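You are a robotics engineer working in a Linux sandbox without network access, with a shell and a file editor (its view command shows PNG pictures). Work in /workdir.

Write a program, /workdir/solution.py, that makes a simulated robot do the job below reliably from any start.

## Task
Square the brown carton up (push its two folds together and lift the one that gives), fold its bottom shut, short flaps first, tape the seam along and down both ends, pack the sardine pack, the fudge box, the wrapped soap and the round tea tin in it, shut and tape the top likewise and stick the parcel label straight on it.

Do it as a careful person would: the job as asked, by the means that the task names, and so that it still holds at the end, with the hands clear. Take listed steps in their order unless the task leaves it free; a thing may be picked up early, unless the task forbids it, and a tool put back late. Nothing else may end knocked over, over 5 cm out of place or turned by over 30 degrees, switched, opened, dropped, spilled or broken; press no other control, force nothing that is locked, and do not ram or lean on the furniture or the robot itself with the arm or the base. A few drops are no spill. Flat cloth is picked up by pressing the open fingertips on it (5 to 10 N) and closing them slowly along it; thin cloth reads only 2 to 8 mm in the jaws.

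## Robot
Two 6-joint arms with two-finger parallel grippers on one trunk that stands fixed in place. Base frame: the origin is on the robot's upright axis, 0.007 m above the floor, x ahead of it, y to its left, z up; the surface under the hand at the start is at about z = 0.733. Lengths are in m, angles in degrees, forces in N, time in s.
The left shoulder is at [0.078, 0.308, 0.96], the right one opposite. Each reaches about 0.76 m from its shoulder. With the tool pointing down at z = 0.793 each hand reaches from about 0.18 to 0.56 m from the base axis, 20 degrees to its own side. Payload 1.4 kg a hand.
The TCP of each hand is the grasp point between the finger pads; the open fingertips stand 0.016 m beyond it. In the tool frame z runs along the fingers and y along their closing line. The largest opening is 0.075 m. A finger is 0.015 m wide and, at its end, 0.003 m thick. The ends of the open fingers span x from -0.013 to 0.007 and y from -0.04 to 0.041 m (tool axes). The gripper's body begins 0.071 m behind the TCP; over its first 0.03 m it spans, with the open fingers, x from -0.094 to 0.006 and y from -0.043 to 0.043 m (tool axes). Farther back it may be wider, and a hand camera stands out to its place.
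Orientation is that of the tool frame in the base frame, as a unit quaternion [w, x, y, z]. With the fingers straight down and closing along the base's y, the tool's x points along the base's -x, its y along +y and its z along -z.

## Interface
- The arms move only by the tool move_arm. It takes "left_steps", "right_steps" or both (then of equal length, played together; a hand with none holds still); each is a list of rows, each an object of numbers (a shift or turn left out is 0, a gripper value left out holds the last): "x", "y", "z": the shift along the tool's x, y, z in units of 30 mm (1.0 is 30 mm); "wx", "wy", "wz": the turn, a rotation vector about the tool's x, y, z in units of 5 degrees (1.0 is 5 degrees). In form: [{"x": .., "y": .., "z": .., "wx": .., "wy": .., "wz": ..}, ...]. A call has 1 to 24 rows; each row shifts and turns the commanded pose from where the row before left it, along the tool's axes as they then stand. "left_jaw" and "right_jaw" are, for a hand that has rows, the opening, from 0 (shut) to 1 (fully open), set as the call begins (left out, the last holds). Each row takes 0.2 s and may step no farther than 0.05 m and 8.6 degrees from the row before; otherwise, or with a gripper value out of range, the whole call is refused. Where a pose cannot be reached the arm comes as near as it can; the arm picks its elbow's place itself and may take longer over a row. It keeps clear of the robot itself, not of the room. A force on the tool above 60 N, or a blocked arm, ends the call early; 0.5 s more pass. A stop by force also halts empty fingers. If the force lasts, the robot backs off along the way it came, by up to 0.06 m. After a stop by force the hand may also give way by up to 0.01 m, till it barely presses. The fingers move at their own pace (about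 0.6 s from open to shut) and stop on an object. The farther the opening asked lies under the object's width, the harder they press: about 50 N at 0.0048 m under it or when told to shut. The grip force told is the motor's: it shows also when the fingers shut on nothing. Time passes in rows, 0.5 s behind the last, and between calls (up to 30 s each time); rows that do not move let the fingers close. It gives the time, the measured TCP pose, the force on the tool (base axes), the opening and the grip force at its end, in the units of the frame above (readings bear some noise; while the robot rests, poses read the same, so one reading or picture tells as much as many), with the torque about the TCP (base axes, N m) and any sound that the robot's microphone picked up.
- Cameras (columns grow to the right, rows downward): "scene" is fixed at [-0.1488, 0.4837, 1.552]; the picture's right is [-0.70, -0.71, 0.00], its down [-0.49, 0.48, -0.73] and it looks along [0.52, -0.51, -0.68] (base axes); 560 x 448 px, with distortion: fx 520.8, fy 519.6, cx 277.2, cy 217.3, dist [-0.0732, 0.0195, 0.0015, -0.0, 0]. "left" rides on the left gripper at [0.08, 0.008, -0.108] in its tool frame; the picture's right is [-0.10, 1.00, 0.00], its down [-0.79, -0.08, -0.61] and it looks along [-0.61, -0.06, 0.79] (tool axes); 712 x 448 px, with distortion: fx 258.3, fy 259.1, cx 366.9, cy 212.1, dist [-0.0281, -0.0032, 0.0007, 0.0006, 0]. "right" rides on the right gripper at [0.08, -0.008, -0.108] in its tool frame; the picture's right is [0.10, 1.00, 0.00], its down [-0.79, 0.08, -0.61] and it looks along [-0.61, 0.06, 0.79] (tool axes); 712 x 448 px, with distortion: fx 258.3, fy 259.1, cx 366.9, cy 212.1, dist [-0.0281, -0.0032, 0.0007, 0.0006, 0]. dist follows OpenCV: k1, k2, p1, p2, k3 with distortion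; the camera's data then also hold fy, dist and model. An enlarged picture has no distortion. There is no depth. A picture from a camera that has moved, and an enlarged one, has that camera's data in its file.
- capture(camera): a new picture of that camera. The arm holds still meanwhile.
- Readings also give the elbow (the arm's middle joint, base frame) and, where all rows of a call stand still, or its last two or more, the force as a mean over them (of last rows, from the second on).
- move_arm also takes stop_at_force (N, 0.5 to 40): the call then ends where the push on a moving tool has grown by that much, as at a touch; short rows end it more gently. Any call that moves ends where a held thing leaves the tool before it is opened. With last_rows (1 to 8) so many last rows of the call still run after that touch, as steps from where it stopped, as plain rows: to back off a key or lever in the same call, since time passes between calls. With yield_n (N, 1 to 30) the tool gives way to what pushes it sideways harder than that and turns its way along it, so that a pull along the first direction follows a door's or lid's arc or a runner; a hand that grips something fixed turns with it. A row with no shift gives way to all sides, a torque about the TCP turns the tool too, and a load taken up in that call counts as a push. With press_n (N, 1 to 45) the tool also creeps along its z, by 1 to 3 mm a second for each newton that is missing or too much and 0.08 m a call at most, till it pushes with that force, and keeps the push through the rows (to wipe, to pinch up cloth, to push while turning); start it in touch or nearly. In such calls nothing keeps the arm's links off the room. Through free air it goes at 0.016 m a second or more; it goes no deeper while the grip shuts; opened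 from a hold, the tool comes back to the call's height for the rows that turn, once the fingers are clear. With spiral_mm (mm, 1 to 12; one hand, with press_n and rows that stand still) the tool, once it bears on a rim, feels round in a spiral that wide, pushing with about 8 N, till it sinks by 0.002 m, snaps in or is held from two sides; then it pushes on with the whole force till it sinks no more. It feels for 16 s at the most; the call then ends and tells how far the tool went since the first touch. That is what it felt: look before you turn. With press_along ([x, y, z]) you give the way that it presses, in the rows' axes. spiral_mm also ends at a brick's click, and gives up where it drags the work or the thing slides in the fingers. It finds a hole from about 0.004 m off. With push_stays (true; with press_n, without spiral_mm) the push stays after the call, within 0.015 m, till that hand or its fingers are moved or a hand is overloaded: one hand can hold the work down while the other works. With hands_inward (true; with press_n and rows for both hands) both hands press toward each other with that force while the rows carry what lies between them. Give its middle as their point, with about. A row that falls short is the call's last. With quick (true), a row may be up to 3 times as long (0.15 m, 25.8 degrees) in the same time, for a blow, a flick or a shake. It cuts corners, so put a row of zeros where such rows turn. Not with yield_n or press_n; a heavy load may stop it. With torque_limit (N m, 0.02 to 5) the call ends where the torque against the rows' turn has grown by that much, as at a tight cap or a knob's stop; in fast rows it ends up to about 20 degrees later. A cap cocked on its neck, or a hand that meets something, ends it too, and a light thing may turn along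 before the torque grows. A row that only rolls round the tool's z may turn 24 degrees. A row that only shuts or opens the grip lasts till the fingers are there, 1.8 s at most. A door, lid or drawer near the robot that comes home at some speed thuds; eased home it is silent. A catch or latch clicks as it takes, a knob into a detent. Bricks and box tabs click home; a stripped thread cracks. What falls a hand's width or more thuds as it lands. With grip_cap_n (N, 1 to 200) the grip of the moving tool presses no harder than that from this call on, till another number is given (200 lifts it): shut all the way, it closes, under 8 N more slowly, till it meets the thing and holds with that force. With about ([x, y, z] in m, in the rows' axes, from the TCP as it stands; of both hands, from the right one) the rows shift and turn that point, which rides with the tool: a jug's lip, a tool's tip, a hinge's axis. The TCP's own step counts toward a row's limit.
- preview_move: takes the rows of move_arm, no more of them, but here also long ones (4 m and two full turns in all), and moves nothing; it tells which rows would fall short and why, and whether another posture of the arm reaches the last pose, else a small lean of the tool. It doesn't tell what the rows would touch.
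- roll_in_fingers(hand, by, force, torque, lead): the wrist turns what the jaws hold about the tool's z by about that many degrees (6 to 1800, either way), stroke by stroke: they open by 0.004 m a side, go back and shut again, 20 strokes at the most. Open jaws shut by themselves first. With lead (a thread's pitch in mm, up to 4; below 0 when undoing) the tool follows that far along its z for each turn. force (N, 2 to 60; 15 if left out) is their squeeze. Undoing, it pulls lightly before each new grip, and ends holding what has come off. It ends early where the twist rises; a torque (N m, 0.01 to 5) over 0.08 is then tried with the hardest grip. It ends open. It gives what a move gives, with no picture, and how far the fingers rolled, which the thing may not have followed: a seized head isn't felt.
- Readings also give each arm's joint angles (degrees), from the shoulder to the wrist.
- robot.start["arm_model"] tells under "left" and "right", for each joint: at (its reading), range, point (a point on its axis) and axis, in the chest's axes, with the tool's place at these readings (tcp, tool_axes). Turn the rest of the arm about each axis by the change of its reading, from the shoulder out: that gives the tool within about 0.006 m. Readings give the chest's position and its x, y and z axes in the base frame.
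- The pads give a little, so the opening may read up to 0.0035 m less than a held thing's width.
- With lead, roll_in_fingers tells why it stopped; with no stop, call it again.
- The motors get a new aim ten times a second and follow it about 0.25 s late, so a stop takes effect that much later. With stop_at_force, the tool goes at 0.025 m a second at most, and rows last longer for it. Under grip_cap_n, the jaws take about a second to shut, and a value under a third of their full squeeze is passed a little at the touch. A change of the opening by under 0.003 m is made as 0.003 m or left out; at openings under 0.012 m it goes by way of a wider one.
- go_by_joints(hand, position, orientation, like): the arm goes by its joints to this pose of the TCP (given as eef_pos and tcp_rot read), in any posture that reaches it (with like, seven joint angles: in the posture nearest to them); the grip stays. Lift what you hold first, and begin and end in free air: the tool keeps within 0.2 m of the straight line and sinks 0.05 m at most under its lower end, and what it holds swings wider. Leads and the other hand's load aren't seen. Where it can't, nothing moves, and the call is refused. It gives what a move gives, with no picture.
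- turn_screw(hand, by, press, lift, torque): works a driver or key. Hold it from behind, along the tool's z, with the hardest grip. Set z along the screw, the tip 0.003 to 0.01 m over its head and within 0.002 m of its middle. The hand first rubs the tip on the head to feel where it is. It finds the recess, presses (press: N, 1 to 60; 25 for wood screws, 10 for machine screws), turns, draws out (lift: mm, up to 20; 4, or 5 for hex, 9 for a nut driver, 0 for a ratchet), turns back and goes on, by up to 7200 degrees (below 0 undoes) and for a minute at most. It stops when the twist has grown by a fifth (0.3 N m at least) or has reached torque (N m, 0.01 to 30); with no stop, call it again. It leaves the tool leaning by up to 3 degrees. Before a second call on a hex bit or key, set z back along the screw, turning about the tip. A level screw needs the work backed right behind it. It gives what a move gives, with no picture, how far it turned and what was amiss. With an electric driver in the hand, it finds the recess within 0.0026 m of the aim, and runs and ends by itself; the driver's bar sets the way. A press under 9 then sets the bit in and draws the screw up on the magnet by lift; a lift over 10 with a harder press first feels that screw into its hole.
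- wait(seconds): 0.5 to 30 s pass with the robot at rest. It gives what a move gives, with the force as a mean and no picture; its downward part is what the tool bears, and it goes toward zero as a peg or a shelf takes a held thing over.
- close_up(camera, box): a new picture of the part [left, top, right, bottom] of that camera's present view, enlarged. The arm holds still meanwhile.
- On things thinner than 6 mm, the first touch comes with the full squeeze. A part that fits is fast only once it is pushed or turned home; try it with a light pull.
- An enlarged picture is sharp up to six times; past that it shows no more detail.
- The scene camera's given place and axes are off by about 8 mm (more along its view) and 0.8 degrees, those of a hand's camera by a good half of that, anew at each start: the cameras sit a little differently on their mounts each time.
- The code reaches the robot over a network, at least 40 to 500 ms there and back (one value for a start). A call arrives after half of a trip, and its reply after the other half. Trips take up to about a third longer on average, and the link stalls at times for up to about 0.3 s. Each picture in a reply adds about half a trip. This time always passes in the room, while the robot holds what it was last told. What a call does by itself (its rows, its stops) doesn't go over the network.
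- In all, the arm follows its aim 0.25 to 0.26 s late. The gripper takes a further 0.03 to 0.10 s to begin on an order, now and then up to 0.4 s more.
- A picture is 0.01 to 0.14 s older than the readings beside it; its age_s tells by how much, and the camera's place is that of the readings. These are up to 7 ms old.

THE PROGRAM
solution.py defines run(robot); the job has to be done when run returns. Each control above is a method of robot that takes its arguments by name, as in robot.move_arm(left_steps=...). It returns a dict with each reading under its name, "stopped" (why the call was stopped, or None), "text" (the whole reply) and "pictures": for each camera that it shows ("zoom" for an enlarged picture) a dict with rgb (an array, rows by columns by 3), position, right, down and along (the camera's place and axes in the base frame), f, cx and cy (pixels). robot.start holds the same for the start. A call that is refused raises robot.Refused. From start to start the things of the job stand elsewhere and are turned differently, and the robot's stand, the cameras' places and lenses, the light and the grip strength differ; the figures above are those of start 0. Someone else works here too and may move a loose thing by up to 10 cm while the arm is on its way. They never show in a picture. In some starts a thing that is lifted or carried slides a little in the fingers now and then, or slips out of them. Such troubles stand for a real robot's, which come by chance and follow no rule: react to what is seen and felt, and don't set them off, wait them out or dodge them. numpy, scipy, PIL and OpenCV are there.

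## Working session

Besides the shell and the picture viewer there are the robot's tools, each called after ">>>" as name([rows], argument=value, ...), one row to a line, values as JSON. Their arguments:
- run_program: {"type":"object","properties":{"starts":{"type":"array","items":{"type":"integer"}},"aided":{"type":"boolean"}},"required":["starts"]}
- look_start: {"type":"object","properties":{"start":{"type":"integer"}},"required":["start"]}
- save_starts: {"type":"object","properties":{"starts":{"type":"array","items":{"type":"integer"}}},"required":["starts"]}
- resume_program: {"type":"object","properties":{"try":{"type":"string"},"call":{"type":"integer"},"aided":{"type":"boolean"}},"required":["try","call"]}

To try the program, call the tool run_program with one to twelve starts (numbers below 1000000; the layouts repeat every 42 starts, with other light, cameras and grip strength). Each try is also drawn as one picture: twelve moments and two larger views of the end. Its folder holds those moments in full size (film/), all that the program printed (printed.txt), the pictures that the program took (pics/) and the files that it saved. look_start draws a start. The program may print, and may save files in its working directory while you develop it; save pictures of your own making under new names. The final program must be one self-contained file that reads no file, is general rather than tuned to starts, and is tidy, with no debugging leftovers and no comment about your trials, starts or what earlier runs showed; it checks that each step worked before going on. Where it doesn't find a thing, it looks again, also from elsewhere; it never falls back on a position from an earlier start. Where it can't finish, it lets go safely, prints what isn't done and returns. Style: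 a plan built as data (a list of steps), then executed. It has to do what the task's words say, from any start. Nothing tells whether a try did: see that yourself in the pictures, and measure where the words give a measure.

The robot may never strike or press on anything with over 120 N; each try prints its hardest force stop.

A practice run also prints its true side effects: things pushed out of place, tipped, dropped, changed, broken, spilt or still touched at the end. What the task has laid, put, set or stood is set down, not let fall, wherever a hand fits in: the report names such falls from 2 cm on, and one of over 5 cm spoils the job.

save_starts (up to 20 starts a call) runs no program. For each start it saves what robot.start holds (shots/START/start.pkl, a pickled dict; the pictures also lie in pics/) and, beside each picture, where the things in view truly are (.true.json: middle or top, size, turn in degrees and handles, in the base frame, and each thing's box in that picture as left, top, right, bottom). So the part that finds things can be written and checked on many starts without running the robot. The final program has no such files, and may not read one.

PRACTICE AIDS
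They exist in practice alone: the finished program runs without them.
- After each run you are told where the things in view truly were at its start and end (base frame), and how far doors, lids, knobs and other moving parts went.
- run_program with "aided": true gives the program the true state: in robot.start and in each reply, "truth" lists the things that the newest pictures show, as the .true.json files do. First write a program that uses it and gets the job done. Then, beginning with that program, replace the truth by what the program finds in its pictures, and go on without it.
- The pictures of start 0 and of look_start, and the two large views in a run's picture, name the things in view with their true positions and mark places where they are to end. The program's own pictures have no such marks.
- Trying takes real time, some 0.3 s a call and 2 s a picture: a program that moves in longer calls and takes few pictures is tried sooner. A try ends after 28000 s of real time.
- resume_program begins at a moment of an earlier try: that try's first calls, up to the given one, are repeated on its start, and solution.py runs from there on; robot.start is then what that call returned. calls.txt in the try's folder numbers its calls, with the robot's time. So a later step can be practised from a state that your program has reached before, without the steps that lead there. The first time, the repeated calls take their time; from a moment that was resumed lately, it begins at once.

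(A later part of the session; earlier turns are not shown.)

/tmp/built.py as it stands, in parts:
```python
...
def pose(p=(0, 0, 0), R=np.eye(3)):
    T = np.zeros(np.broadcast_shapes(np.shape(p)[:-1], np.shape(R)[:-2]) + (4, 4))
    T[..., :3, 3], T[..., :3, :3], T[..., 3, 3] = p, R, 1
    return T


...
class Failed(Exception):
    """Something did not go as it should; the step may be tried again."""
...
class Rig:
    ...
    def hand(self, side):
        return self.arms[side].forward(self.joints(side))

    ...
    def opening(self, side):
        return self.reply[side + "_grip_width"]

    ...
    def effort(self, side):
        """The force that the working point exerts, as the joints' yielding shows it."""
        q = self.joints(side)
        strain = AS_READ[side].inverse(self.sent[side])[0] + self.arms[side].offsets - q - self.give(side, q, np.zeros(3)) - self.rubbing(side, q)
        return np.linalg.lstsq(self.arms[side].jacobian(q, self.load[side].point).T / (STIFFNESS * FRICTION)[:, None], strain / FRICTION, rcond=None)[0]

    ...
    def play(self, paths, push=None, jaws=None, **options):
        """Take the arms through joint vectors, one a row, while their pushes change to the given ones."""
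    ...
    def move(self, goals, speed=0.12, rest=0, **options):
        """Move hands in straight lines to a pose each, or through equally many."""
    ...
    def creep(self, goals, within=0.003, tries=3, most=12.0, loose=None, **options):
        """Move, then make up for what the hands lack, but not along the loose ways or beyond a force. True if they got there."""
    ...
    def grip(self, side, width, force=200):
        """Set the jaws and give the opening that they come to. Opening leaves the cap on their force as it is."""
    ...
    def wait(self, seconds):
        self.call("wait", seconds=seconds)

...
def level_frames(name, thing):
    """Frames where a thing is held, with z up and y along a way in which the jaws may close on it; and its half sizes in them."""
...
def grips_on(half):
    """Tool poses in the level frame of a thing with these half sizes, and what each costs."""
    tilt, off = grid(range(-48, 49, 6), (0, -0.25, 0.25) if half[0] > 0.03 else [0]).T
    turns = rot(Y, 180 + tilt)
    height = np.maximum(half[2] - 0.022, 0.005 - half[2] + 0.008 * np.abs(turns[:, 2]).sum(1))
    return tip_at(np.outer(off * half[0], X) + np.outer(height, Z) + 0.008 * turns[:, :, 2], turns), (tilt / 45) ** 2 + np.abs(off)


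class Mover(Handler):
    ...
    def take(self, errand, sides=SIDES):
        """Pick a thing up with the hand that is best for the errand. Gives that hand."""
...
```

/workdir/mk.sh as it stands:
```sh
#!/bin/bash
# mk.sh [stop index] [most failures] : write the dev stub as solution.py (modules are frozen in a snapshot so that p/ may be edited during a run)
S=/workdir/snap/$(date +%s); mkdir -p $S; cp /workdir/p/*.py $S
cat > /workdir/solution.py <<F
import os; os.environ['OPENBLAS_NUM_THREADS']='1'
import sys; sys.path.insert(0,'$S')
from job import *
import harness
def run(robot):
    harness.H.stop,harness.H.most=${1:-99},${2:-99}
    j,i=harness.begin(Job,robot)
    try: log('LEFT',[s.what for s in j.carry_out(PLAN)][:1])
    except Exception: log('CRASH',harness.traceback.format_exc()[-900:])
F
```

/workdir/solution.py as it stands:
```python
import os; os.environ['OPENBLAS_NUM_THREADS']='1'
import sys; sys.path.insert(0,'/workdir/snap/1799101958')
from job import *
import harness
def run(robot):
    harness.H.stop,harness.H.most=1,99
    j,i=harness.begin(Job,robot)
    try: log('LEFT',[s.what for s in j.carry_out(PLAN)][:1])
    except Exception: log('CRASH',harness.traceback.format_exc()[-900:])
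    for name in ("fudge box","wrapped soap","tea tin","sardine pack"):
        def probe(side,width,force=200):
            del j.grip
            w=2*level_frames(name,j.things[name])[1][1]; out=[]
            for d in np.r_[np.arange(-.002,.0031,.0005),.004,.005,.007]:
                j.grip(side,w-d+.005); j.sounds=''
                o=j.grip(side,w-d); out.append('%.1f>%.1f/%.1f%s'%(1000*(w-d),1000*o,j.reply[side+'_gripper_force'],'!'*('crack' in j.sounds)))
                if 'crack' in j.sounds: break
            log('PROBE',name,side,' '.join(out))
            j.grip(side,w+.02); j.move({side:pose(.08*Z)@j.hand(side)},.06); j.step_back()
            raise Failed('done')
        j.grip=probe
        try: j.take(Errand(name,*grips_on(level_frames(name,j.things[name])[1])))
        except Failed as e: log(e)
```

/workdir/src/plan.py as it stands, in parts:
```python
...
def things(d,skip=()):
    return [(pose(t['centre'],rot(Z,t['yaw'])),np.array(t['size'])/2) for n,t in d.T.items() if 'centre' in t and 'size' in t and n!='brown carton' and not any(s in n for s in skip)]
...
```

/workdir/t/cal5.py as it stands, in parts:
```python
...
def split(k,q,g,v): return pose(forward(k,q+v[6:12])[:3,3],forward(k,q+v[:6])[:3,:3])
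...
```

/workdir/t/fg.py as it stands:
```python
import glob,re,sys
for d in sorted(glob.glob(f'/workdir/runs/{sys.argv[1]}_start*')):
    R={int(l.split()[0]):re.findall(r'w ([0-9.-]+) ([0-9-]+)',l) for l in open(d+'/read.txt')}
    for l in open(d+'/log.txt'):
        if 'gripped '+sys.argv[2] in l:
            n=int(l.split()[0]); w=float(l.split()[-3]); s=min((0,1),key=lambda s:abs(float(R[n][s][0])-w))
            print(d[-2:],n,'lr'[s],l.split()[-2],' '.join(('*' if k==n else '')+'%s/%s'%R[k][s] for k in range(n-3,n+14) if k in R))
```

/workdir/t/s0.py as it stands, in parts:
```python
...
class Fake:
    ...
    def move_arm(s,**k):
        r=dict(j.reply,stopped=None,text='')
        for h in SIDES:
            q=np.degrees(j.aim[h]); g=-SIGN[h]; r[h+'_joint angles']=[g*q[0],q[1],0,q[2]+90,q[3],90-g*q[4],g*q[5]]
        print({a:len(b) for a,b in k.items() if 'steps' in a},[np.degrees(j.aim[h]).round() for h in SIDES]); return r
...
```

```bash
cd /workdir; rm -f runs/109_start*/shot*.pkl runs/110_start*/shot*.pkl runs/109_start*/o*.jpg runs/110_start*/o*.jpg; ./mk.sh 1; cat >> solution.py <<'E'
    def probe(side,name,goal,width,squeeze):
        def st(): 
            s='%.1f/%.0f%s'%(1000*j.opening(side),j.reply[side+'_gripper_force'],'!'*('crack' in j.sounds)); j.sounds=''; return s
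        for low in (0,1):
          for cap in (3,4,5,6,7):
            out=[]
            for k in range(4-low):
                g=pose(-.008*low*Z)@goal
                j.creep({side:g},.003,2,4,speed=.035); e=j.effort(side)[2]; o=[]
                for n in range(8):
                    b=j.opening(side); j.play({side:np.array([j.aim[side]]*8)},j.push,{side:0},grip_cap_n=cap); o.append(st())
                    if abs(b-j.opening(side))<.001: break
                j.move({side:pose(.04*Z)@goal},.06,2); o.append('^'+st())
                j.move({side:goal},.04); j.grip(side,width+.02); j.move({side:pose(.01*Z)@goal},.06)
                out.append(('e%.0f '%e if low else '')+' '.join(o[-3:]))
            log('PROBE',side[0],'low'*low,cap,' | '.join(out))
        j.move({side:pose(.08*Z)@j.hand(side)},.06)
        raise Failed('done')
    j.seize=probe; name='fudge box'
    try: j.take(Errand(name,*grips_on(level_frames(name,j.things[name])[1])))
    except Failed as e: log('PROBE',e)
E
```

```text
(no output)
```

>>> run_program(starts=[4,23,30,27], aided=true)

```text
start 4: the program ran to its end; ended at 669 s after 335 calls; force stops 0; side effects: gift fudge broken; picture: runs/111_start4/film.png
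truly, at the start (base frame, m): brown carton middle [0.371, -0.158, 0.751], turned -95.0 degrees; sardine pack middle [0.264, 0.197, 0.763], turned -78.0 degrees; brown carton inside top [0.327, -0.154, 0.838], turned -95.0 degrees; fudge box middle [0.458, 0.225, 0.767], turned 163.0 degrees; wrapped soap middle [0.337, 0.0, 0.763], turned 1.0 degrees; round tea tin middle [0.233, 0.04, 0.77], turned -100.0 degrees; parcel label middle [0.519, 0.09, 0.825], turned -95.0 degrees; brown carton left bottom flap middle [0.285, -0.115, 0.758], turned to 0.0 degrees (shut 90.0, open 0.0); brown carton front bottom flap middle [0.278, -0.149, 0.751], turned to 0.0 degrees (shut 90.0, open 0.0); brown carton left wall middle [0.374, -0.123, 0.758], turned to 2.0 degrees (shut 90.0, open 0.0); brown carton back bottom flap middle [0.262, -0.318, 0.761], turned to 0.0 degrees (shut 90.0, open 0.0); brown carton left top flap middle [0.464, -0.131, 0.758], turned to 0.0 degrees (shut 90.0, open 0.0); brown carton front top flap middle [0.464, -0.166, 0.751], turned to 0.0 degrees (shut 90.0, open 0.0); brown carton back wall middle [0.355, -0.327, 0.761], turned to 178.0 degrees (shut 90.0, open 0.0); brown carton right bottom flap middle [0.263, -0.354, 0.754], turned to -0.0 degrees (shut 90.0, open 0.0); brown carton right wall middle [0.352, -0.362, 0.754], turned to 2.0 degrees (shut 90.0, open 0.0)
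truly, at the end (base frame, m): brown carton middle [0.371, -0.158, 0.751], turned -95.0 degrees; sardine pack middle [0.264, 0.197, 0.763], turned -78.0 degrees; brown carton inside top [0.327, -0.154, 0.838], turned -95.0 degrees; fudge box middle [0.389, 0.246, 0.767], turned 164.0 degrees; wrapped soap middle [0.337, 0.0, 0.763], turned 1.0 degrees; round tea tin middle [0.233, 0.04, 0.77], turned -100.0 degrees; parcel label middle [0.519, 0.09, 0.825], turned -95.0 degrees; label feeder middle [0.545, 0.087, 0.787], turned -95.0 degrees; brown carton back wall middle [0.355, -0.327, 0.761], turned to 178.0 degrees (shut 90.0, open 0.0); brown carton right wall middle [0.352, -0.362, 0.754], turned to 2.0 degrees (shut 90.0, open 0.0); brown carton right bottom flap middle [0.263, -0.354, 0.754], turned to -0.0 degrees (shut 90.0, open 0.0); brown carton back bottom flap middle [0.262, -0.318, 0.761], turned to 0.0 degrees (shut 90.0, open 0.0); brown carton right top flap middle [0.442, -0.37, 0.754], turned to -0.0 degrees (shut 90.0, open 0.0); brown carton back top flap middle [0.449, -0.336, 0.761], turned to 0.0 degrees (shut 90.0, open 0.0); blue tape gun middle [0.348, -0.614, 0.778], turned 5.0 degrees; brown carton front bottom flap middle [0.278, -0.149, 0.751], turned to 0.0 degrees (shut 90.0, open 0.0)
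truly, parts that move: brown carton left bottom flap turns from 90 (shut) to 0 (open) degrees: 0 at the start, 0 to 0 on the way, 0 at the end; brown carton front bottom flap turns from 90 (shut) to 0 (open) degrees: 0 at the start, 0 to 0 on the way, 0 at the end; brown carton left wall turns from 90 (shut) to 0 (open) degrees: 2 at the start, 2 to 2 on the way, 2 at the end; brown carton back bottom flap turns from 90 (shut) to 0 (open) degrees: 0 at the start, 0 to 0 on the way, 0 at the end; brown carton left top flap turns from 90 (shut) to 0 (open) degrees: 0 at the start, 0 to 0 on the way, 0 at the end; brown carton front top flap turns from 90 (shut) to 0 (open) degrees: 0 at the start, 0 to 0 on the way, 0 at the end; brown carton back wall turns from 90 (shut) to 0 (open) degrees: 178 at the start, 178 to 178 on the way, 178 at the end; brown carton right bottom flap turns from 90 (shut) to 0 (open) degrees: -0 at the start, -0 to -0 on the way, -0 at the end

start 23: the program ran to its end; ended at 554 s after 313 calls; force stops 0; side effects: gift fudge broken; picture: runs/111_start23/film.png
truly, at the start (base frame, m): brown carton middle [0.451, -0.136, 0.744], turned -78.0 degrees; sardine pack middle [0.267, 0.203, 0.755], turned -6.0 degrees; brown carton inside top [0.407, -0.145, 0.831], turned -78.0 degrees; fudge box middle [0.345, 0.028, 0.761], turned -104.0 degrees; wrapped soap middle [0.395, 0.211, 0.755], turned -160.0 degrees; round tea tin middle [0.457, 0.034, 0.762], turned 175.0 degrees; parcel label middle [0.518, 0.145, 0.817], turned -78.0 degrees; brown carton left bottom flap middle [0.355, -0.12, 0.751], turned to 0.0 degrees (shut 90.0, open 0.0); brown carton front bottom flap middle [0.359, -0.156, 0.744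], turned to 0.0 degrees (shut 90.0, open 0.0); brown carton left wall middle [0.443, -0.102, 0.751], turned to 2.0 degrees (shut 90.0, open 0.0); brown carton back bottom flap middle [0.395, -0.322, 0.754], turned to 0.0 degrees (shut 90.0, open 0.0); brown carton back wall middle [0.486, -0.302, 0.754], turned to 178.0 degrees (shut 90.0, open 0.0); brown carton right bottom flap middle [0.406, -0.355, 0.747], turned to -0.0 degrees (shut 90.0, open 0.0); brown carton left top flap middle [0.531, -0.083, 0.751], turned to 0.0 degrees (shut 90.0, open 0.0); brown carton front top flap middle [0.542, -0.116, 0.744], turned to 0.0 degrees (shut 90.0, open 0.0); label feeder middle [0.543, 0.15, 0.78], turned -78.0 degrees
truly, at the end (base frame, m): brown carton middle [0.451, -0.136, 0.744], turned -78.0 degrees; sardine pack middle [0.267, 0.203, 0.755], turned -6.0 degrees; brown carton inside top [0.407, -0.145, 0.831], turned -78.0 degrees; fudge box middle [0.35, 0.042, 0.761], turned -104.0 degrees; wrapped soap middle [0.395, 0.211, 0.755], turned -160.0 degrees; round tea tin middle [0.457, 0.034, 0.762], turned 175.0 degrees; parcel label middle [0.518, 0.145, 0.817], turned -78.0 degrees; brown carton left bottom flap middle [0.355, -0.12, 0.751], turned to 0.0 degrees (shut 90.0, open 0.0); brown carton left wall middle [0.443, -0.102, 0.751], turned to 2.0 degrees (shut 90.0, open 0.0); brown carton front bottom flap middle [0.359, -0.156, 0.744], turned to 0.0 degrees (shut 90.0, open 0.0); brown carton left top flap middle [0.531, -0.083, 0.751], turned to 0.0 degrees (shut 90.0, open 0.0); label feeder middle [0.543, 0.15, 0.78], turned -78.0 degrees; brown carton right bottom flap middle [0.406, -0.355, 0.747], turned to -0.0 degrees (shut 90.0, open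 0.0); brown carton back bottom flap middle [0.395, -0.322, 0.754], turned to 0.0 degrees (shut 90.0, open 0.0); brown carton front top flap middle [0.542, -0.116, 0.744], turned to 0.0 degrees (shut 90.0, open 0.0); brown carton right wall middle [0.494, -0.336, 0.747], turned to 2.0 degrees (shut 90.0, open 0.0)
truly, parts that move: brown carton left bottom flap turns from 90 (shut) to 0 (open) degrees: 0 at the start, 0 to 0 on the way, 0 at the end; brown carton front bottom flap turns from 90 (shut) to 0 (open) degrees: 0 at the start, 0 to 0 on the way, 0 at the end; brown carton left wall turns from 90 (shut) to 0 (open) degrees: 2 at the start, 2 to 2 on the way, 2 at the end; brown carton back bottom flap turns from 90 (shut) to 0 (open) degrees: 0 at the start, 0 to 0 on the way, 0 at the end; brown carton back wall turns from 90 (shut) to 0 (open) degrees: 178 at the start, 178 to 178 on the way, 178 at the end; brown carton right bottom flap turns from 90 (shut) to 0 (open) degrees: -0 at the start, -0 to -0 on the way, -0 at the end; brown carton left top flap turns from 90 (shut) to 0 (open) degrees: 0 at the start, 0 to 0 on the way, 0 at the end; brown carton front top flap turns from 90 (shut) to 0 (open) degrees: 0 at the start, 0 to 0 on the way, 0 at the end

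start 30: the program ran to its end; ended at 612 s after 329 calls; force stops 0; side effects: gift fudge broken; picture: runs/111_start30/film.png
truly, at the start (base frame, m): brown carton middle [0.431, -0.29, 0.74], turned -65.0 degrees; sardine pack middle [0.324, 0.159, 0.751], turned -149.0 degrees; brown carton inside top [0.391, -0.309, 0.826], turned -65.0 degrees; fudge box middle [0.336, 0.007, 0.756], turned 173.0 degrees; wrapped soap middle [0.293, -0.071, 0.751], turned 92.0 degrees; round tea tin middle [0.487, -0.075, 0.759], turned -37.0 degrees; parcel label middle [0.573, 0.041, 0.813], turned -87.0 degrees; brown carton left bottom flap middle [0.335, -0.296, 0.747], turned to 0.0 degrees (shut 90.0, open 0.0); brown carton front bottom flap middle [0.346, -0.33, 0.74], turned to 0.0 degrees (shut 90.0, open 0.0); brown carton left wall middle [0.416, -0.258, 0.747], turned to 2.0 degrees (shut 90.0, open 0.0); brown carton back bottom flap middle [0.419, -0.483, 0.749], turned to 0.0 degrees (shut 90.0, open 0.0); brown carton left top flap middle [0.498, -0.22, 0.747], turned to 0.0 degrees (shut 90.0, open 0.0); brown carton front top flap middle [0.516, -0.25, 0.74], turned to 0.0 degrees (shut 90.0, open 0.0); brown carton back wall middle [0.504, -0.443, 0.749], turned to 178.0 degrees (shut 90.0, open 0.0); brown carton right bottom flap middle [0.437, -0.514, 0.743], turned to -0.0 degrees (shut 90.0, open 0.0); brown carton back top flap middle [0.589, -0.403, 0.749], turned to 0.0 degrees (shut 90.0, open 0.0)
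truly, at the end (base frame, m): brown carton middle [0.431, -0.29, 0.74], turned -65.0 degrees; sardine pack middle [0.324, 0.159, 0.751], turned -149.0 degrees; brown carton inside top [0.391, -0.309, 0.826], turned -65.0 degrees; fudge box middle [0.365, 0.018, 0.756], turned 174.0 degrees; wrapped soap middle [0.293, -0.071, 0.751], turned 92.0 degrees; round tea tin middle [0.487, -0.075, 0.759], turned -37.0 degrees; parcel label middle [0.573, 0.041, 0.813], turned -87.0 degrees; label feeder middle [0.599, 0.042, 0.775], turned -87.0 degrees; brown carton left top flap middle [0.498, -0.22, 0.747], turned to 0.0 degrees (shut 90.0, open 0.0); brown carton front bottom flap middle [0.346, -0.33, 0.74], turned to 0.0 degrees (shut 90.0, open 0.0); brown carton left bottom flap middle [0.335, -0.296, 0.747], turned to 0.0 degrees (shut 90.0, open 0.0); brown carton left wall middle [0.416, -0.258, 0.747], turned to 2.0 degrees (shut 90.0, open 0.0); brown carton back bottom flap middle [0.419, -0.483, 0.749], turned to 0.0 degrees (shut 90.0, open 0.0); brown carton front top flap middle [0.516, -0.25, 0.74], turned to 0.0 degrees (shut 90.0, open 0.0); brown carton right bottom flap middle [0.437, -0.514, 0.743], turned to -0.0 degrees (shut 90.0, open 0.0); brown carton back wall middle [0.504, -0.443, 0.749], turned to 178.0 degrees (shut 90.0, open 0.0)
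truly, parts that move: brown carton left bottom flap turns from 90 (shut) to 0 (open) degrees: 0 at the start, 0 to 0 on the way, 0 at the end; brown carton front bottom flap turns from 90 (shut) to 0 (open) degrees: 0 at the start, 0 to 0 on the way, 0 at the end; brown carton left wall turns from 90 (shut) to 0 (open) degrees: 2 at the start, 2 to 2 on the way, 2 at the end; brown carton back bottom flap turns from 90 (shut) to 0 (open) degrees: 0 at the start, 0 to 0 on the way, 0 at the end; brown carton left top flap turns from 90 (shut) to 0 (open) degrees: 0 at the start, 0 to 0 on the way, 0 at the end; brown carton front top flap turns from 90 (shut) to 0 (open) degrees: 0 at the start, 0 to 0 on the way, 0 at the end; brown carton back wall turns from 90 (shut) to 0 (open) degrees: 178 at the start, 178 to 178 on the way, 178 at the end; brown carton right bottom flap turns from 90 (shut) to 0 (open) degrees: -0 at the start, -0 to -0 on the way, -0 at the end

start 27: the program ran to its end; ended at 553 s after 301 calls; force stops 0; side effects: none; picture: runs/111_start27/film.png
truly, at the start (base frame, m): brown carton middle [0.463, -0.193, 0.751], turned -81.0 degrees; sardine pack middle [0.264, 0.27, 0.762], turned 137.0 degrees; brown carton inside top [0.419, -0.2, 0.837], turned -81.0 degrees; fudge box middle [0.258, 0.009, 0.767], turned 115.0 degrees; wrapped soap middle [0.47, 0.239, 0.763], turned 141.0 degrees; round tea tin middle [0.332, 0.166, 0.769], turned 57.0 degrees; parcel label middle [0.445, 0.077, 0.824], turned -61.0 degrees; brown carton left bottom flap middle [0.368, -0.172, 0.758], turned to 0.0 degrees (shut 90.0, open 0.0); brown carton front bottom flap middle [0.37, -0.207, 0.751], turned to 0.0 degrees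 (shut 90.0, open 0.0); brown carton left wall middle [0.457, -0.158, 0.758], turned to 2.0 degrees (shut 90.0, open 0.0); brown carton back bottom flap middle [0.396, -0.375, 0.761], turned to 0.0 degrees (shut 90.0, open 0.0); brown carton right bottom flap middle [0.405, -0.409, 0.754], turned to -0.0 degrees (shut 90.0, open 0.0); brown carton left top flap middle [0.546, -0.145, 0.758], turned to 0.0 degrees (shut 90.0, open 0.0); brown carton back wall middle [0.489, -0.361, 0.761], turned to 178.0 degrees (shut 90.0, open 0.0); brown carton front top flap middle [0.555, -0.179, 0.751], turned to 0.0 degrees (shut 90.0, open 0.0); label feeder middle [0.468, 0.09, 0.786], turned -61.0 degrees
truly, at the end (base frame, m): brown carton middle [0.463, -0.193, 0.751], turned -81.0 degrees; sardine pack middle [0.264, 0.27, 0.762], turned 137.0 degrees; brown carton inside top [0.419, -0.2, 0.837], turned -81.0 degrees; fudge box middle [0.26, 0.003, 0.767], turned 115.0 degrees; wrapped soap middle [0.47, 0.239, 0.763], turned 141.0 degrees; round tea tin middle [0.332, 0.166, 0.769], turned 57.0 degrees; parcel label middle [0.445, 0.077, 0.824], turned -61.0 degrees; brown carton left bottom flap middle [0.368, -0.172, 0.758], turned to 0.0 degrees (shut 90.0, open 0.0); label feeder middle [0.468, 0.09, 0.786], turned -61.0 degrees; brown carton back bottom flap middle [0.396, -0.375, 0.761], turned to 0.0 degrees (shut 90.0, open 0.0); brown carton right bottom flap middle [0.405, -0.409, 0.754], turned to -0.0 degrees (shut 90.0, open 0.0); brown carton front bottom flap middle [0.37, -0.207, 0.751], turned to 0.0 degrees (shut 90.0, open 0.0); brown carton left wall middle [0.457, -0.158, 0.758], turned to 2.0 degrees (shut 90.0, open 0.0); brown carton back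 wall middle [0.489, -0.361, 0.761], turned to 178.0 degrees (shut 90.0, open 0.0); blue tape gun middle [0.443, -0.568, 0.778], turned 18.0 degrees; brown carton left top flap middle [0.546, -0.145, 0.758], turned to 0.0 degrees (shut 90.0, open 0.0)
truly, parts that move: brown carton left bottom flap turns from 90 (shut) to 0 (open) degrees: 0 at the start, 0 to 0 on the way, 0 at the end; brown carton front bottom flap turns from 90 (shut) to 0 (open) degrees: 0 at the start, 0 to 0 on the way, 0 at the end; brown carton left wall turns from 90 (shut) to 0 (open) degrees: 2 at the start, 2 to 2 on the way, 2 at the end; brown carton back bottom flap turns from 90 (shut) to 0 (open) degrees: 0 at the start, 0 to 0 on the way, 0 at the end; brown carton right bottom flap turns from 90 (shut) to 0 (open) degrees: -0 at the start, -0 to -0 on the way, -0 at the end; brown carton left top flap turns from 90 (shut) to 0 (open) degrees: 0 at the start, 0 to 0 on the way, 0 at the end; brown carton back wall turns from 90 (shut) to 0 (open) degrees: 178 at the start, 178 to 178 on the way, 178 at the end; brown carton front top flap turns from 90 (shut) to 0 (open) degrees: 0 at the start, 0 to 0 on the way, 0 at the end
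```

```bash
cd /workdir; grep -h PROBE runs/111_start*/log.txt | cut -d' ' -f3- | cut -c1-200
```

```text
l  3 41.8/7 41.8/7 ^41.8/7 | 42.5/3 42.5/3 ^42.2/3 | 42.2/4 42.2/4 ^42.2/4 | 42.7/2 42.7/2 ^42.7/2
l  4 42.5/2 42.5/3 ^42.5/3 | 42.7/6 42.2/3 ^42.2/4 | 41.0/7 41.0/7 ^41.0/7 | 41.3/9 41.0/8 ^41.0/8
l  5 41.0/8 41.0/8 ^40.8/8 | 40.8/8 40.8/8 ^40.8/8 | 41.0/9 40.8/8 ^40.8/8 | 41.5/10 40.8/8 ^40.8/8
l  6 41.3/10 40.8/8 ^40.8/8 | 41.3/10 40.8/8 ^40.8/8 | 41.5/12 40.8/8 ^40.8/8 | 40.8/9 40.8/8 ^40.8/8
l  7 40.8/8 40.8/8 ^40.8/8 | 40.8/8 40.8/8 ^40.8/8 | 41.0/8 40.8/9 ^40.8/8 | 41.0/6 41.0/7 ^41.0/6
l low 3 e-0 41.8/5 41.5/4 ^41.5/4 | e-0 40.6/5 40.6/6 ^40.6/6 | e-0 41.0/4 40.8/4 ^40.8/4
l low 4 e-0 41.3/4 41.3/3 ^40.3/6 | e-0 41.3/4 41.0/4 ^41.0/3 | e-0 40.6/6 40.6/6 ^40.3/6
l low 5 e-1 40.6/6 40.6/6 ^40.6/5 | e-1 41.3/4 41.0/4 ^40.6/5 | e-1 40.8/4 40.8/4 ^40.3/6
l low 6 e-1 40.6/8 40.3/8 ^40.3/7 | e-1 40.3/9 40.3/9 ^40.3/9 | e-1 40.1/10 40.1/10 ^40.1/10
l low 7 e-1 40.3/8 40.3/8 ^40.3/8 | e-1 40.3/8 40.3/9 ^40.3/9 | e-1 40.3/9 40.3/8 ^40.3/9
done
l  3 44.6/9 44.6/6 ^44.6/6 | 44.6/8 44.6/8 ^44.6/8 | 44.6/8 44.6/7 ^44.6/7 | 44.6/8 44.6/8 ^44.6/7
l  4 44.6/8 44.6/8 ^44.6/8 | 44.6/7 44.6/7 ^44.6/7 | 44.6/7 44.6/7 ^44.6/8 | 44.6/8 44.6/7 ^44.6/8
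l  5 44.6/8 44.6/7 ^44.6/8 | 44.6/8 44.6/7 ^44.6/7 | 44.6/7 44.6/8 ^44.6/7 | 44.6/7 44.6/7 ^44.6/6
l  6 44.6/8 44.6/7 ^44.6/7 | 44.6/10 44.6/11 ^44.6/11 | 44.6/8 44.6/7 ^44.6/7 | 44.6/8 44.6/8 ^44.6/8
l  7 44.6/8 44.6/7 ^44.6/8 | 44.6/7 44.6/8 ^44.6/7 | 44.6/7 44.6/8 ^44.6/8 | 44.6/11 44.6/10 ^44.6/11
l low 3 e0 44.6/6 44.6/6 ^44.6/6 | e0 44.6/10 44.6/7 ^44.6/7 | e0 45.0/3 45.0/3 ^45.0/3
l low 4 e0 44.6/6 44.6/5 ^44.6/6 | e0 44.6/6 44.6/6 ^44.6/6 | e0 44.6/7 44.6/7 ^44.6/6
l low 5 e0 44.6/8 44.6/8 ^44.6/8 | e0 44.6/7 44.6/8 ^44.6/7 | e0 44.6/7 44.6/6 ^44.6/6
l low 6 e0 44.6/8 44.6/7 ^44.6/7 | e0 44.6/10 44.6/9 ^44.6/9 | e0 44.6/7 44.6/8 ^44.6/7
l low 7 e0 44.6/6 44.6/5 ^44.6/5 | e1 44.6/6 44.6/7 ^44.6/7 | e0 44.6/10 44.6/10 ^44.6/10
done
l  3 47.0/6 47.0/5 ^46.8/5 | 47.7/2 47.5/2 ^47.5/2 | 46.8/6 46.8/6 ^46.8/6 | 43.9/1 43.5/7! ^43.5/7
l  4 43.3/8 43.0/6 ^42.8/6 | 42.0/17 42.4/7 ^42.4/6 | 42.6/6 42.6/6 ^42.6/6 | 42.8/6 42.8/5 ^42.6/5
l  5 42.2/10 42.2/6 ^42.2/6 | 42.4/6 42.4/6 ^42.2/6 | 42.0/9 42.0/9 ^42.0/9 | 42.2/7 42.2/6 ^42.2/7
l  6 42.2/6 42.2/6 ^42.2/6 | 42.2/5 42.2/6 ^42.2/6 | 42.4/6 42.4/6 ^42.2/5 | 42.4/5 42.4/5 ^42.4/6
l  7 42.4/5 42.2/6 ^42.2/5 | 42.6/4 42.6/5 ^42.4/5 | 42.0/10 42.0/10 ^42.0/10 | 42.0/10 41.8/8 ^41.8/7
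l low 3 e-3 64.3/3 64.3/2 ^44.7/0 | e-4 64.0/3 64.0/3 ^45.6/0 | e-5 60.9/3 60.9/3 ^42.0/4
l low 4 e-5 63.6/3 63.6/3 ^47.0/0 | e-5 62.6/3 62.6/3 ^43.0/0 | e-5 63.4/4 63.2/3 ^42.6/9
l low 5 e-5 43.3/7 43.3/6 ^40.7/5 | e-5 60.7/4 60.7/3 ^41.4/4 | e-5 60.9/5 60.9/4 ^42.0/4
l low 6 e-5 63.6/3 63.6/4 ^44.1/0 | e-5 58.4/5 58.2/4 ^40.5/9 | e-5 41.4/6 41.4/6 ^41.2/4
l low 7 e-5 41.4/8 41.2/7 ^40.9/6 | e-5 54.6/4 54.6/4 ^40.3/10 | e-5 41.2/5 40.5/8 ^40.5/8
done
l  3 45.3/6 45.3/6 ^45.3/6 | 45.6/3 45.6/4 ^45.6/3 | 45.0/6 45.0/6 ^45.0/6 | 45.0/6 45.0/6 ^45.0/5
l  4 45.0/6 45.0/6 ^45.0/6 | 45.0/5 45.0/5 ^45.0/6 | 45.0/5 45.0/6 ^45.0/6 | 45.0/6 45.0/6 ^45.0/6
l  5 45.0/5 45.0/5 ^45.0/6 | 45.0/6 45.0/6 ^45.0/6 | 45.0/6 45.0/6 ^45.0/6 | 45.0/6 45.0/6 ^45.0/6
l  6 45.0/5 45.0/6 ^45.0/6 | 45.0/6 45.0/5 ^45.0/5 | 45.0/6 45.0/5 ^45.0/5 | 44.0/7 44.0/6 ^44.0/6
l  7 42.8/7 42.8/7 ^42.8/7 | 42.2/7! 42.2/7 ^42.2/7 | 41.8/8 41.8/8 ^41.8/8 | 41.8/6 41.8/6 ^41.8/6
l low 3 e-2 31.0/5 31.0/5 ^31.0/5 | e-3 50.2/2 50.2/2 ^27.9/0 | e-3 63.2/3 63.2/3 ^37.5/0
l low 4 e-4 51.5/2 51.5/2 ^23.2/0 | e-4 62.6/4 62.6/4 ^40.0/0 | e-3 0.0/1 0.0/1 ^0.0/1
l low 5 e-4 0.0/37 0.0/36 ^0.0/37 | e-3 0.0/28 0.0/28 ^0.0/28 | e-5 0.3/0 0.3/0 ^0.3/0
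l low 6 e-3 0.9/0 0.0/0 ^0.0/0 | e-3 0.0/7 0.0/8 ^0.0/8 | e-3 0.0/2 0.0/0 ^0.0/0
l low 7 e-3 0.9/0 0.9/0 ^0.9/0 | e-4 0.0/45 0.0/44 ^0.0/44 | e-4 0.0/32 0.0/31 ^0.0/31
done
```

```bash
cd /workdir; cat > t/fg2.py <<'E'
import re,sys
d,a,b=sys.argv[1],int(sys.argv[2]),int(sys.argv[3])
T={int(l.split()[0]):float(l.split()[1]) for l in open(f'/workdir/runs/{d}/calls.txt') if l[0].isdigit()}
print(' '.join('%d@%.1f:%s/%s'%(n,T[n]-T[n-1],*re.findall(r'w ([0-9.-]+) ([0-9-]+)',l)[int(sys.argv[4]) if len(sys.argv)>4 else 0]) for l in open(f'/workdir/runs/{d}/read.txt') for n in [int(l.split()[0])] if a<=n<=b))
E
grep -H HEARD runs/111_start*/log.txt; grep -H "seen fudge" runs/111_start*/log.txt | cut -c1-120; python3 t/fg2.py 111_start23 50 80; echo; python3 t/fg2.py 111_start30 50 100; echo; python3 t/fg2.py 111_start27 50 80
```

```text
runs/111_start23/log.txt:54   HEARD (crack)
runs/111_start30/log.txt:77   HEARD (crack)
runs/111_start4/log.txt:181   HEARD (crack)
runs/111_start23/log.txt:46   seen fudge box 0.81/0.81 947 [348 28 17] 76 ERR [3 0 -0] -0.2 [-0.03]
runs/111_start23/log.txt:51   seen fudge box 0.78/0.85 145 [346 29 18] 76 ERR [1 1 -0] -0.3 [-0.03]
runs/111_start27/log.txt:45   seen fudge box 0.85/0.85 532 [258 8 19] 114 ERR [0 -1 2] -0.5 [-0.02]
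runs/111_start27/log.txt:50   seen fudge box 0.95/0.95 82 [256 10 19] 114 ERR [-2 1 3] -0.6 [-0.02]
runs/111_start30/log.txt:44   seen fudge box 0.86/0.86 544 [339 5 18] 172 ERR [3 -2 -1] -0.6 [-0.03]
runs/111_start30/log.txt:49   seen fudge box 0.91/0.91 90 [399 10 17] 174 ERR [0 -0 -2] -0.2 [-0.03]
runs/111_start30/log.txt:53   seen fudge box 0.93/0.93 113 [401 11 17] 174 ERR [2 1 -1] -0.2 [-0.03]
runs/111_start4/log.txt:45   seen fudge box 0.87/0.87 257 [463 225 17] 163 ERR [5 0 2] -0.2 [-0.04]
runs/111_start4/log.txt:50   seen fudge box 0.93/0.93 141 [461 227 17] 163 ERR [3 2 1] 0 [-0.04]
52@2.7:74.9/0 53@2.2:49.7/7 54@2.8:43.9/14 55@2.2:41.8/7 56@2.2:41.8/7 57@1.8:41.8/7 58@1.6:41.8/7 59@1.5:69.6/0 60@0.8:69.6/0 61@1.0:69.6/0 62@2.2:42.5/3 63@2.2:42.5/3 64@1.8:42.2/3 65@1.6:42.5/4 66@1.4:69.4/0 67@0.8:69.4/0 68@1.0:69.4/0 69@2.2:42.2/4 70@2.2:42.2/4 71@1.8:42.2/4 72@1.6:42.2/4 73@1.5:70.1/0 74@0.8:70.1/0 75@1.0:70.1/0 76@2.2:42.7/2 77@2.2:42.7/2 78@1.8:42.7/2 79@1.6:42.0/6 80@1.4:70.1/0

50@2.3:71.0/0 51@1.0:71.0/0 54@3.2:71.0/0 55@2.4:47.0/6 56@2.4:47.0/5 57@2.0:46.8/5 58@1.8:47.0/5 59@1.5:65.9/0 60@1.0:65.9/0 61@1.2:65.9/0 62@2.4:47.7/2 63@2.4:47.5/2 64@1.9:47.5/2 65@1.8:47.7/2 66@1.6:66.6/0 67@1.0:66.6/0 68@1.2:66.6/0 69@2.4:46.8/6 70@2.4:46.8/6 71@2.0:46.8/6 72@1.8:46.8/7 73@1.6:67.0/0 74@0.9:67.0/0 75@1.2:67.0/0 76@2.9:43.9/1 77@2.4:43.5/7 78@2.0:43.5/7 79@1.8:43.5/7 80@1.5:66.6/0 81@1.0:66.6/0 82@1.2:66.6/0 83@2.4:43.3/8 84@2.3:43.0/6 85@2.0:42.8/6 86@1.8:43.0/7 87@1.6:65.9/0 88@1.0:65.9/0 89@1.2:65.9/0 90@1.0:65.9/0 91@2.5:42.0/17 92@2.6:42.4/7 93@2.0:42.4/6 94@1.8:42.6/6 95@1.6:66.6/0 96@1.0:66.6/0 97@1.1:66.6/0 98@1.0:66.6/0 99@2.4:42.6/6 100@2.4:42.6/6

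51@3.1:68.0/0 52@2.3:44.6/9 53@2.3:44.6/6 54@1.9:44.6/6 55@1.7:44.6/7 56@1.4:63.7/0 57@0.9:63.7/0 58@1.1:63.7/0 59@2.8:44.6/8 60@2.3:44.6/8 61@1.9:44.6/8 62@1.7:44.6/7 63@1.5:63.7/0 64@0.9:63.7/0 65@1.1:63.7/0 66@1.0:63.7/0 67@2.8:44.6/8 68@2.3:44.6/7 69@1.9:44.6/7 70@1.8:44.6/6 71@1.5:63.7/0 72@0.9:63.7/0 73@1.1:63.7/0 74@2.8:44.6/8 75@2.3:44.6/8 76@1.9:44.6/7 77@1.7:44.6/7 78@1.5:63.7/0 79@0.9:63.7/0 80@1.1:63.7/0
```

```bash
cd /workdir; cat > solution.py <<'E'
import os
def run(robot):
    W={'23':49.7,'30':47.0,'4':45.0}[os.getcwd().split('start')[-1]]
    f=open('log.txt','a')
    def st(r): return '%.1f/%.0f%s'%(1000*r['left_grip_width'],r['left_gripper_force'],'!'*('crack' in r['text']))
    def jaw(w,n=1,**k): return robot.move_arm(left_steps=[{'x':0}]*n,left_jaw=w/75,**k)
    for cap in (6,200):
        for d in (3,2,1.5,1,.5,0,-.5,-1):
            o=[]
            for step in (3.2,3.2,5,12):
                t=jaw(W+d+step,3,grip_cap_n=cap)['time']; r=jaw(W+d); o.append('%.1fs '%(r['time']-t)+st(r)+' '+st(robot.wait(seconds=.5))+' '+st(robot.move_arm(left_steps=[{'x':0}]*3)))
            print('PROBE cap',cap,'cmd',W+d,' | '.join(o),file=f,flush=True)
    print(r['text'],file=f,flush=True)
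E
python3 t/fg2.py 111_start4 48 58
```

```text
48@1.1:69.1/0 51@3.1:69.1/0 52@1.2:69.1/0 53@2.4:45.3/6 54@2.5:45.3/6 55@2.0:45.3/6 56@1.9:45.3/6 57@1.6:65.1/0 58@1.0:65.1/0
```

>>> resume_program(try="111_start23", call=52)

```text
start 23: the program ran to its end; ended at 418 s after 256 calls; force stops 0; side effects: gift fudge broken; picture: runs/112_start23/film.png
truly, at the start (base frame, m): brown carton middle [0.451, -0.136, 0.744], turned -78.0 degrees; sardine pack middle [0.267, 0.203, 0.755], turned -6.0 degrees; brown carton inside top [0.407, -0.145, 0.831], turned -78.0 degrees; fudge box middle [0.345, 0.028, 0.761], turned -104.0 degrees; wrapped soap middle [0.395, 0.211, 0.755], turned -160.0 degrees; round tea tin middle [0.457, 0.034, 0.762], turned 175.0 degrees; parcel label middle [0.518, 0.145, 0.817], turned -78.0 degrees; brown carton left bottom flap middle [0.355, -0.12, 0.751], turned to 0.0 degrees (shut 90.0, open 0.0); brown carton front bottom flap middle [0.359, -0.156, 0.744], turned to 0.0 degrees (shut 90.0, open 0.0); brown carton left wall middle [0.443, -0.102, 0.751], turned to 2.0 degrees (shut 90.0, open 0.0); brown carton back bottom flap middle [0.395, -0.322, 0.754], turned to 0.0 degrees (shut 90.0, open 0.0); brown carton back wall middle [0.486, -0.302, 0.754], turned to 178.0 degrees (shut 90.0, open 0.0); brown carton right bottom flap middle [0.406, -0.355, 0.747], turned to -0.0 degrees (shut 90.0, open 0.0); brown carton left top flap middle [0.531, -0.083, 0.751], turned to 0.0 degrees (shut 90.0, open 0.0); brown carton front top flap middle [0.542, -0.116, 0.744], turned to 0.0 degrees (shut 90.0, open 0.0); label feeder middle [0.543, 0.15, 0.78], turned -78.0 degrees
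truly, at the end (base frame, m): brown carton middle [0.451, -0.136, 0.744], turned -78.0 degrees; sardine pack middle [0.267, 0.203, 0.755], turned -6.0 degrees; brown carton inside top [0.407, -0.145, 0.831], turned -78.0 degrees; fudge box middle [0.344, 0.027, 0.761], turned -104.0 degrees; wrapped soap middle [0.395, 0.211, 0.755], turned -160.0 degrees; round tea tin middle [0.457, 0.034, 0.762], turned 175.0 degrees; parcel label middle [0.518, 0.145, 0.817], turned -78.0 degrees; brown carton left bottom flap middle [0.355, -0.12, 0.751], turned to 0.0 degrees (shut 90.0, open 0.0); brown carton left wall middle [0.443, -0.102, 0.751], turned to 2.0 degrees (shut 90.0, open 0.0); brown carton front bottom flap middle [0.359, -0.156, 0.744], turned to 0.0 degrees (shut 90.0, open 0.0); brown carton left top flap middle [0.531, -0.083, 0.751], turned to 0.0 degrees (shut 90.0, open 0.0); label feeder middle [0.543, 0.15, 0.78], turned -78.0 degrees; brown carton right bottom flap middle [0.406, -0.355, 0.747], turned to -0.0 degrees (shut 90.0, open 0.0); brown carton back bottom flap middle [0.395, -0.322, 0.754], turned to 0.0 degrees (shut 90.0, open 0.0); brown carton front top flap middle [0.542, -0.116, 0.744], turned to 0.0 degrees (shut 90.0, open 0.0); brown carton right wall middle [0.494, -0.336, 0.747], turned to 2.0 degrees (shut 90.0, open 0.0)
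truly, parts that move: brown carton left bottom flap turns from 90 (shut) to 0 (open) degrees: 0 at the start, 0 to 0 on the way, 0 at the end; brown carton front bottom flap turns from 90 (shut) to 0 (open) degrees: 0 at the start, 0 to 0 on the way, 0 at the end; brown carton left wall turns from 90 (shut) to 0 (open) degrees: 2 at the start, 2 to 2 on the way, 2 at the end; brown carton back bottom flap turns from 90 (shut) to 0 (open) degrees: 0 at the start, 0 to 0 on the way, 0 at the end; brown carton back wall turns from 90 (shut) to 0 (open) degrees: 178 at the start, 178 to 178 on the way, 178 at the end; brown carton right bottom flap turns from 90 (shut) to 0 (open) degrees: -0 at the start, -0 to -0 on the way, -0 at the end; brown carton left top flap turns from 90 (shut) to 0 (open) degrees: 0 at the start, 0 to 0 on the way, 0 at the end; brown carton front top flap turns from 90 (shut) to 0 (open) degrees: 0 at the start, 0 to 0 on the way, 0 at the end
```

```bash
cd /workdir; grep -v "^right_\|^chest\|^left_[ejtmc]" runs/112_start23/log.txt | cut -c1-200
```

```text
PROBE cap 6 cmd 52.7 0.9s 54.0/0 54.0/0 54.0/0 | 0.8s 51.6/0 51.6/1 51.6/0 | 0.8s 53.5/0 53.5/0 53.5/0 | 1.2s 52.6/0 52.6/0 52.6/0
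PROBE cap 6 cmd 51.7 1.3s 51.6/0 51.6/0 51.6/1 | 0.8s 51.6/0 51.6/0 51.6/0 | 0.8s 52.6/0 52.6/0 52.6/0 | 1.3s 52.1/0 52.1/0 52.1/0
PROBE cap 6 cmd 51.2 0.8s 51.1/1 51.1/1 51.1/2 | 0.8s 51.4/1 51.4/1 51.4/1 | 1.0s 52.3/0 52.3/0 52.3/0 | 1.4s 50.6/2 50.6/3 50.6/2
PROBE cap 6 cmd 50.7 1.5s 50.4/4 50.4/4 50.4/4 | 0.8s 49.7/6 49.7/6 49.7/7 | 1.0s 51.6/0 51.6/0 51.6/0 | 1.4s 50.4/4 50.4/3 50.4/3
PROBE cap 6 cmd 50.2 0.8s 50.2/5 50.2/4 50.2/4 | 1.4s 50.4/0! 50.4/0 50.4/0 | 0.8s 49.4/0 49.4/0 49.4/0 | 1.2s 50.4/0 50.4/0 50.4/0
PROBE cap 6 cmd 49.7 1.3s 50.4/0 50.4/0 50.4/0 | 1.3s 49.4/0 49.4/0 49.4/0 | 0.8s 48.5/0 48.5/0 48.5/0 | 1.4s 48.5/0 48.5/0 48.5/0
PROBE cap 6 cmd 49.2 0.8s 48.5/0 48.5/0 48.5/0 | 1.3s 49.4/0 49.4/0 49.4/0 | 0.8s 48.5/0 48.5/0 48.5/0 | 1.2s 49.7/0 49.7/0 49.7/0
PROBE cap 6 cmd 48.7 0.9s 49.7/0 49.7/0 49.7/0 | 0.8s 49.7/0 49.7/0 49.7/0 | 1.0s 47.8/0 47.8/0 47.8/0 | 1.2s 48.7/0 48.7/0 48.7/0
PROBE cap 200 cmd 52.7 1.4s 52.8/0 52.8/0 52.8/0 | 1.3s 52.8/0 52.8/0 52.8/0 | 0.8s 52.8/0 52.8/0 52.8/0 | 1.0s 52.8/0 52.8/0 52.8/0
PROBE cap 200 cmd 51.7 0.9s 51.8/0 51.8/0 51.8/0 | 0.8s 51.8/0 51.8/0 51.8/0 | 1.0s 51.8/0 51.8/0 51.8/0 | 1.0s 51.8/0 51.8/0 51.8/0
PROBE cap 200 cmd 51.2 0.8s 50.9/0 50.9/0 50.9/0 | 1.4s 50.9/0 50.9/0 50.9/0 | 0.8s 50.9/0 50.9/0 50.9/0 | 1.0s 50.9/0 50.9/0 50.9/0
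PROBE cap 200 cmd 50.7 1.3s 50.9/0 50.9/0 50.9/0 | 1.3s 50.9/0 50.9/0 50.9/0 | 0.8s 50.9/0 50.9/0 50.9/0 | 0.8s 50.9/0 50.9/0 50.9/0
PROBE cap 200 cmd 50.2 1.3s 49.9/0 49.9/0 49.9/0 | 1.3s 49.9/0 49.9/0 49.9/0 | 1.1s 49.9/0 49.9/0 49.9/0 | 1.0s 49.9/0 49.9/0 49.9/0
PROBE cap 200 cmd 49.7 1.3s 49.9/0 49.9/0 49.9/0 | 1.4s 49.9/0 49.9/0 49.9/0 | 0.8s 49.9/0 49.9/0 49.9/0 | 0.8s 49.9/0 49.9/0 49.9/0
PROBE cap 200 cmd 49.2 0.8s 48.7/0 48.7/0 48.7/0 | 1.3s 48.7/0 48.7/0 48.7/0 | 0.9s 48.7/0 48.7/0 48.7/0 | 1.0s 48.7/0 48.7/0 48.7/0
PROBE cap 200 cmd 48.7 0.8s 48.7/0 48.7/0 48.7/0 | 1.3s 48.7/0 48.7/0 48.7/0 | 0.9s 48.7/0 48.7/0 48.7/0 | 1.0s 48.7/0 48.7/0 48.7/0
time: 416.0
left_grip_width: 0.0487
left_gripper_force: 0.1
left joints allow a turn about the tool's z of: [60.0, -180.0]
```

```bash
cd /workdir; python3 t/fg.py 108 sardine | cut -c1-75; python3 t/fg.py 108 tea | cut -c1-60 | head -8; python3 t/fg2.py 110_start30 180 190; python3 t/fg2.py 110_start4 53 63;  python3 t/fg2.py 110_start4 156 166; python3 t/fg2.py 111_start4 158 190
```

```text
20 657 l 55 74.9/0 74.9/0 55.1/13 *55.1/13 55.1/13 55.1/13 55.1/13 55.1/13 
20 685 r 55 74.9/0 74.9/0 55.1/13 *55.1/12 55.1/12 55.1/13 55.1/13 55.1/12
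21 787 l 56 74.8/0 74.8/0 58.3/8 *58.3/8 58.3/8 58.3/8 58.3/8 58.3/8 58.3/8
21 814 r 58 74.8/0 74.8/0 58.1/8 *58.1/9 58.1/8 58.1/8 58.1/9 58.1/9
23 1077 l 54 74.6/0 74.6/0 53.8/14 *53.8/14 53.8/14 53.8/14 53.8/13 53.8/14
23 1106 r 54 74.6/0 74.6/0 53.8/14 *53.8/13 53.8/13 53.8/13 53.8/13 53.8/13
26 829 r 53 74.9/0 74.9/0 53.8/12 *53.8/11 53.8/12 53.8/11 53.8/12 53.8/11
28 623 l 54 74.5/0 74.5/0 55.6/11 *55.6/11 55.6/10 55.6/11 55.6/11 55.6/10 
28 651 r 54 74.5/0 74.5/0 55.6/10 *55.6/11 55.6/11 55.6/10 55.6/10 55.6/10
29 696 l 53 74.5/0 74.5/0 54.2/13 *54.2/13 54.2/12 54.2/13 54.2/13 54.2/13 
29 767 r 54 75.1/0 75.1/0 54.2/12 *54.2/13 54.2/13 54.2/12 54.2/13 54.2/13
30 725 r 55 75.0/0 75.0/0 56.7/10 *56.7/10 56.7/10 56.7/10 56.7/10 56.7/10
20 897 r 50 74.9/0 74.9/0 52.8/11 *52.8/11 52.8/11 52.8/11 5
21 93 l 44 69.1/0 69.1/0 45.4/16 *45.4/16 45.4/15 45.4/15 45
21 1014 r 44 68.0/0 68.0/0 45.6/9 *45.6/9 45.6/8 45.6/9 45.6
23 60 l 46 70.1/0 70.1/0 46.8/15 *46.8/15 46.8/16 46.8/16 46
23 1351 r 46 70.1/0 70.1/0 47.0/15 *47.0/15 47.0/15 47.0/15 
24 112 r 50 73.4/0 73.4/0 52.6/17 *52.6/16 52.6/16 52.6/16 5
25 109 r 48 72.0/0 72.0/0 51.0/8 *51.0/8 51.0/8 51.0/8 51.0/
26 972 l 46 69.8/0 69.8/0 48.0/13 *48.0/13 48.0/13 48.0/13 4
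180@1.7:75.0/0 181@1.6:61.9/0 182@1.6:57.5/4 183@1.6:61.5/0 184@1.5:57.3/5 185@1.6:61.3/0 186@1.7:55.0/5 187@1.6:56.3/0 188@1.6:75.0/0 189@2.2:75.0/0 190@3.2:75.0/0
53@1.9:70.1/0 54@1.6:53.0/0 55@1.7:48.0/0 56@1.7:52.1/0 57@1.6:47.1/1 58@1.6:52.4/0 59@1.7:45.3/6 60@1.6:51.5/0 61@1.7:46.5/0 62@1.6:65.7/0 63@2.4:65.7/0
156@1.7:59.2/0 157@1.7:55.2/5 158@1.6:59.2/0 159@1.7:54.9/5 160@1.6:58.9/0 161@2.2:53.3/0 162@1.6:53.3/0 163@1.7:58.3/0 164@1.6:53.3/0 165@1.7:57.3/0 166@1.6:52.4/1
158@1.2:66.0/0 159@2.4:45.0/6 160@2.5:45.0/5 161@2.1:45.0/5 162@1.8:45.0/5 163@1.7:66.0/0 164@1.0:66.0/0 165@1.4:66.0/0 166@2.4:44.0/7 167@2.5:44.0/6 168@2.1:44.0/6 169@1.9:44.0/7 170@1.6:66.0/0 171@1.1:66.0/0 172@1.3:66.0/0 173@1.3:66.0/0 174@2.5:42.8/7 175@2.4:42.8/7 176@2.0:42.8/7 177@1.9:42.8/7 178@1.6:65.7/0 179@1.1:65.7/0 180@1.2:65.7/0 181@2.4:42.2/7 182@2.5:42.2/7 183@2.0:42.2/7 184@1.9:42.2/7 185@1.6:65.1/0 186@1.1:65.1/0 187@1.2:65.1/0 188@1.1:65.1/0 189@2.5:41.8/8 190@2.4:41.8/8
```

```bash
cd /workdir; python3 t/fg2.py 110_start23 94 104; cat > solution.py <<'E'
import os
def run(robot):
    W=47.3; f=open('log.txt','a'); s=[1]
    def st(r): return '%.1f/%.0f'%(1000*r['left_grip_width']-W,r['left_gripper_force'])
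    def jaw(w,n=1,**k): s[0]*=-1; return robot.move_arm(left_steps=[{'x':.004*s[0]}]+[{'x':0}]*(n-1),left_jaw=min(1,w/75),**k)
    for cap,ds in ((1,range(2,24,1)),(3,range(2,24,1)),(6,range(2,24,1)),(13,range(6,28,2))):
        o=[]
        for d in ds:
            jaw(W+d,2,grip_cap_n=200); t=jaw(W+d,1,grip_cap_n=cap)['time']; r=jaw(0); o.append('%d:%.2f '%(d,r['time']-t)+st(r)+' '+st(robot.wait(seconds=1)))
        print('PROBE cap',cap,' | '.join(o),file=f,flush=True)
E
```

```text
94@0.8:70.1/0 97@1.3:70.1/0 98@0.9:70.1/0 99@1.6:70.1/0 100@1.4:53.0/0 101@1.4:48.0/0 102@1.4:53.0/0 103@1.4:48.2/1 104@1.4:52.3/0
```

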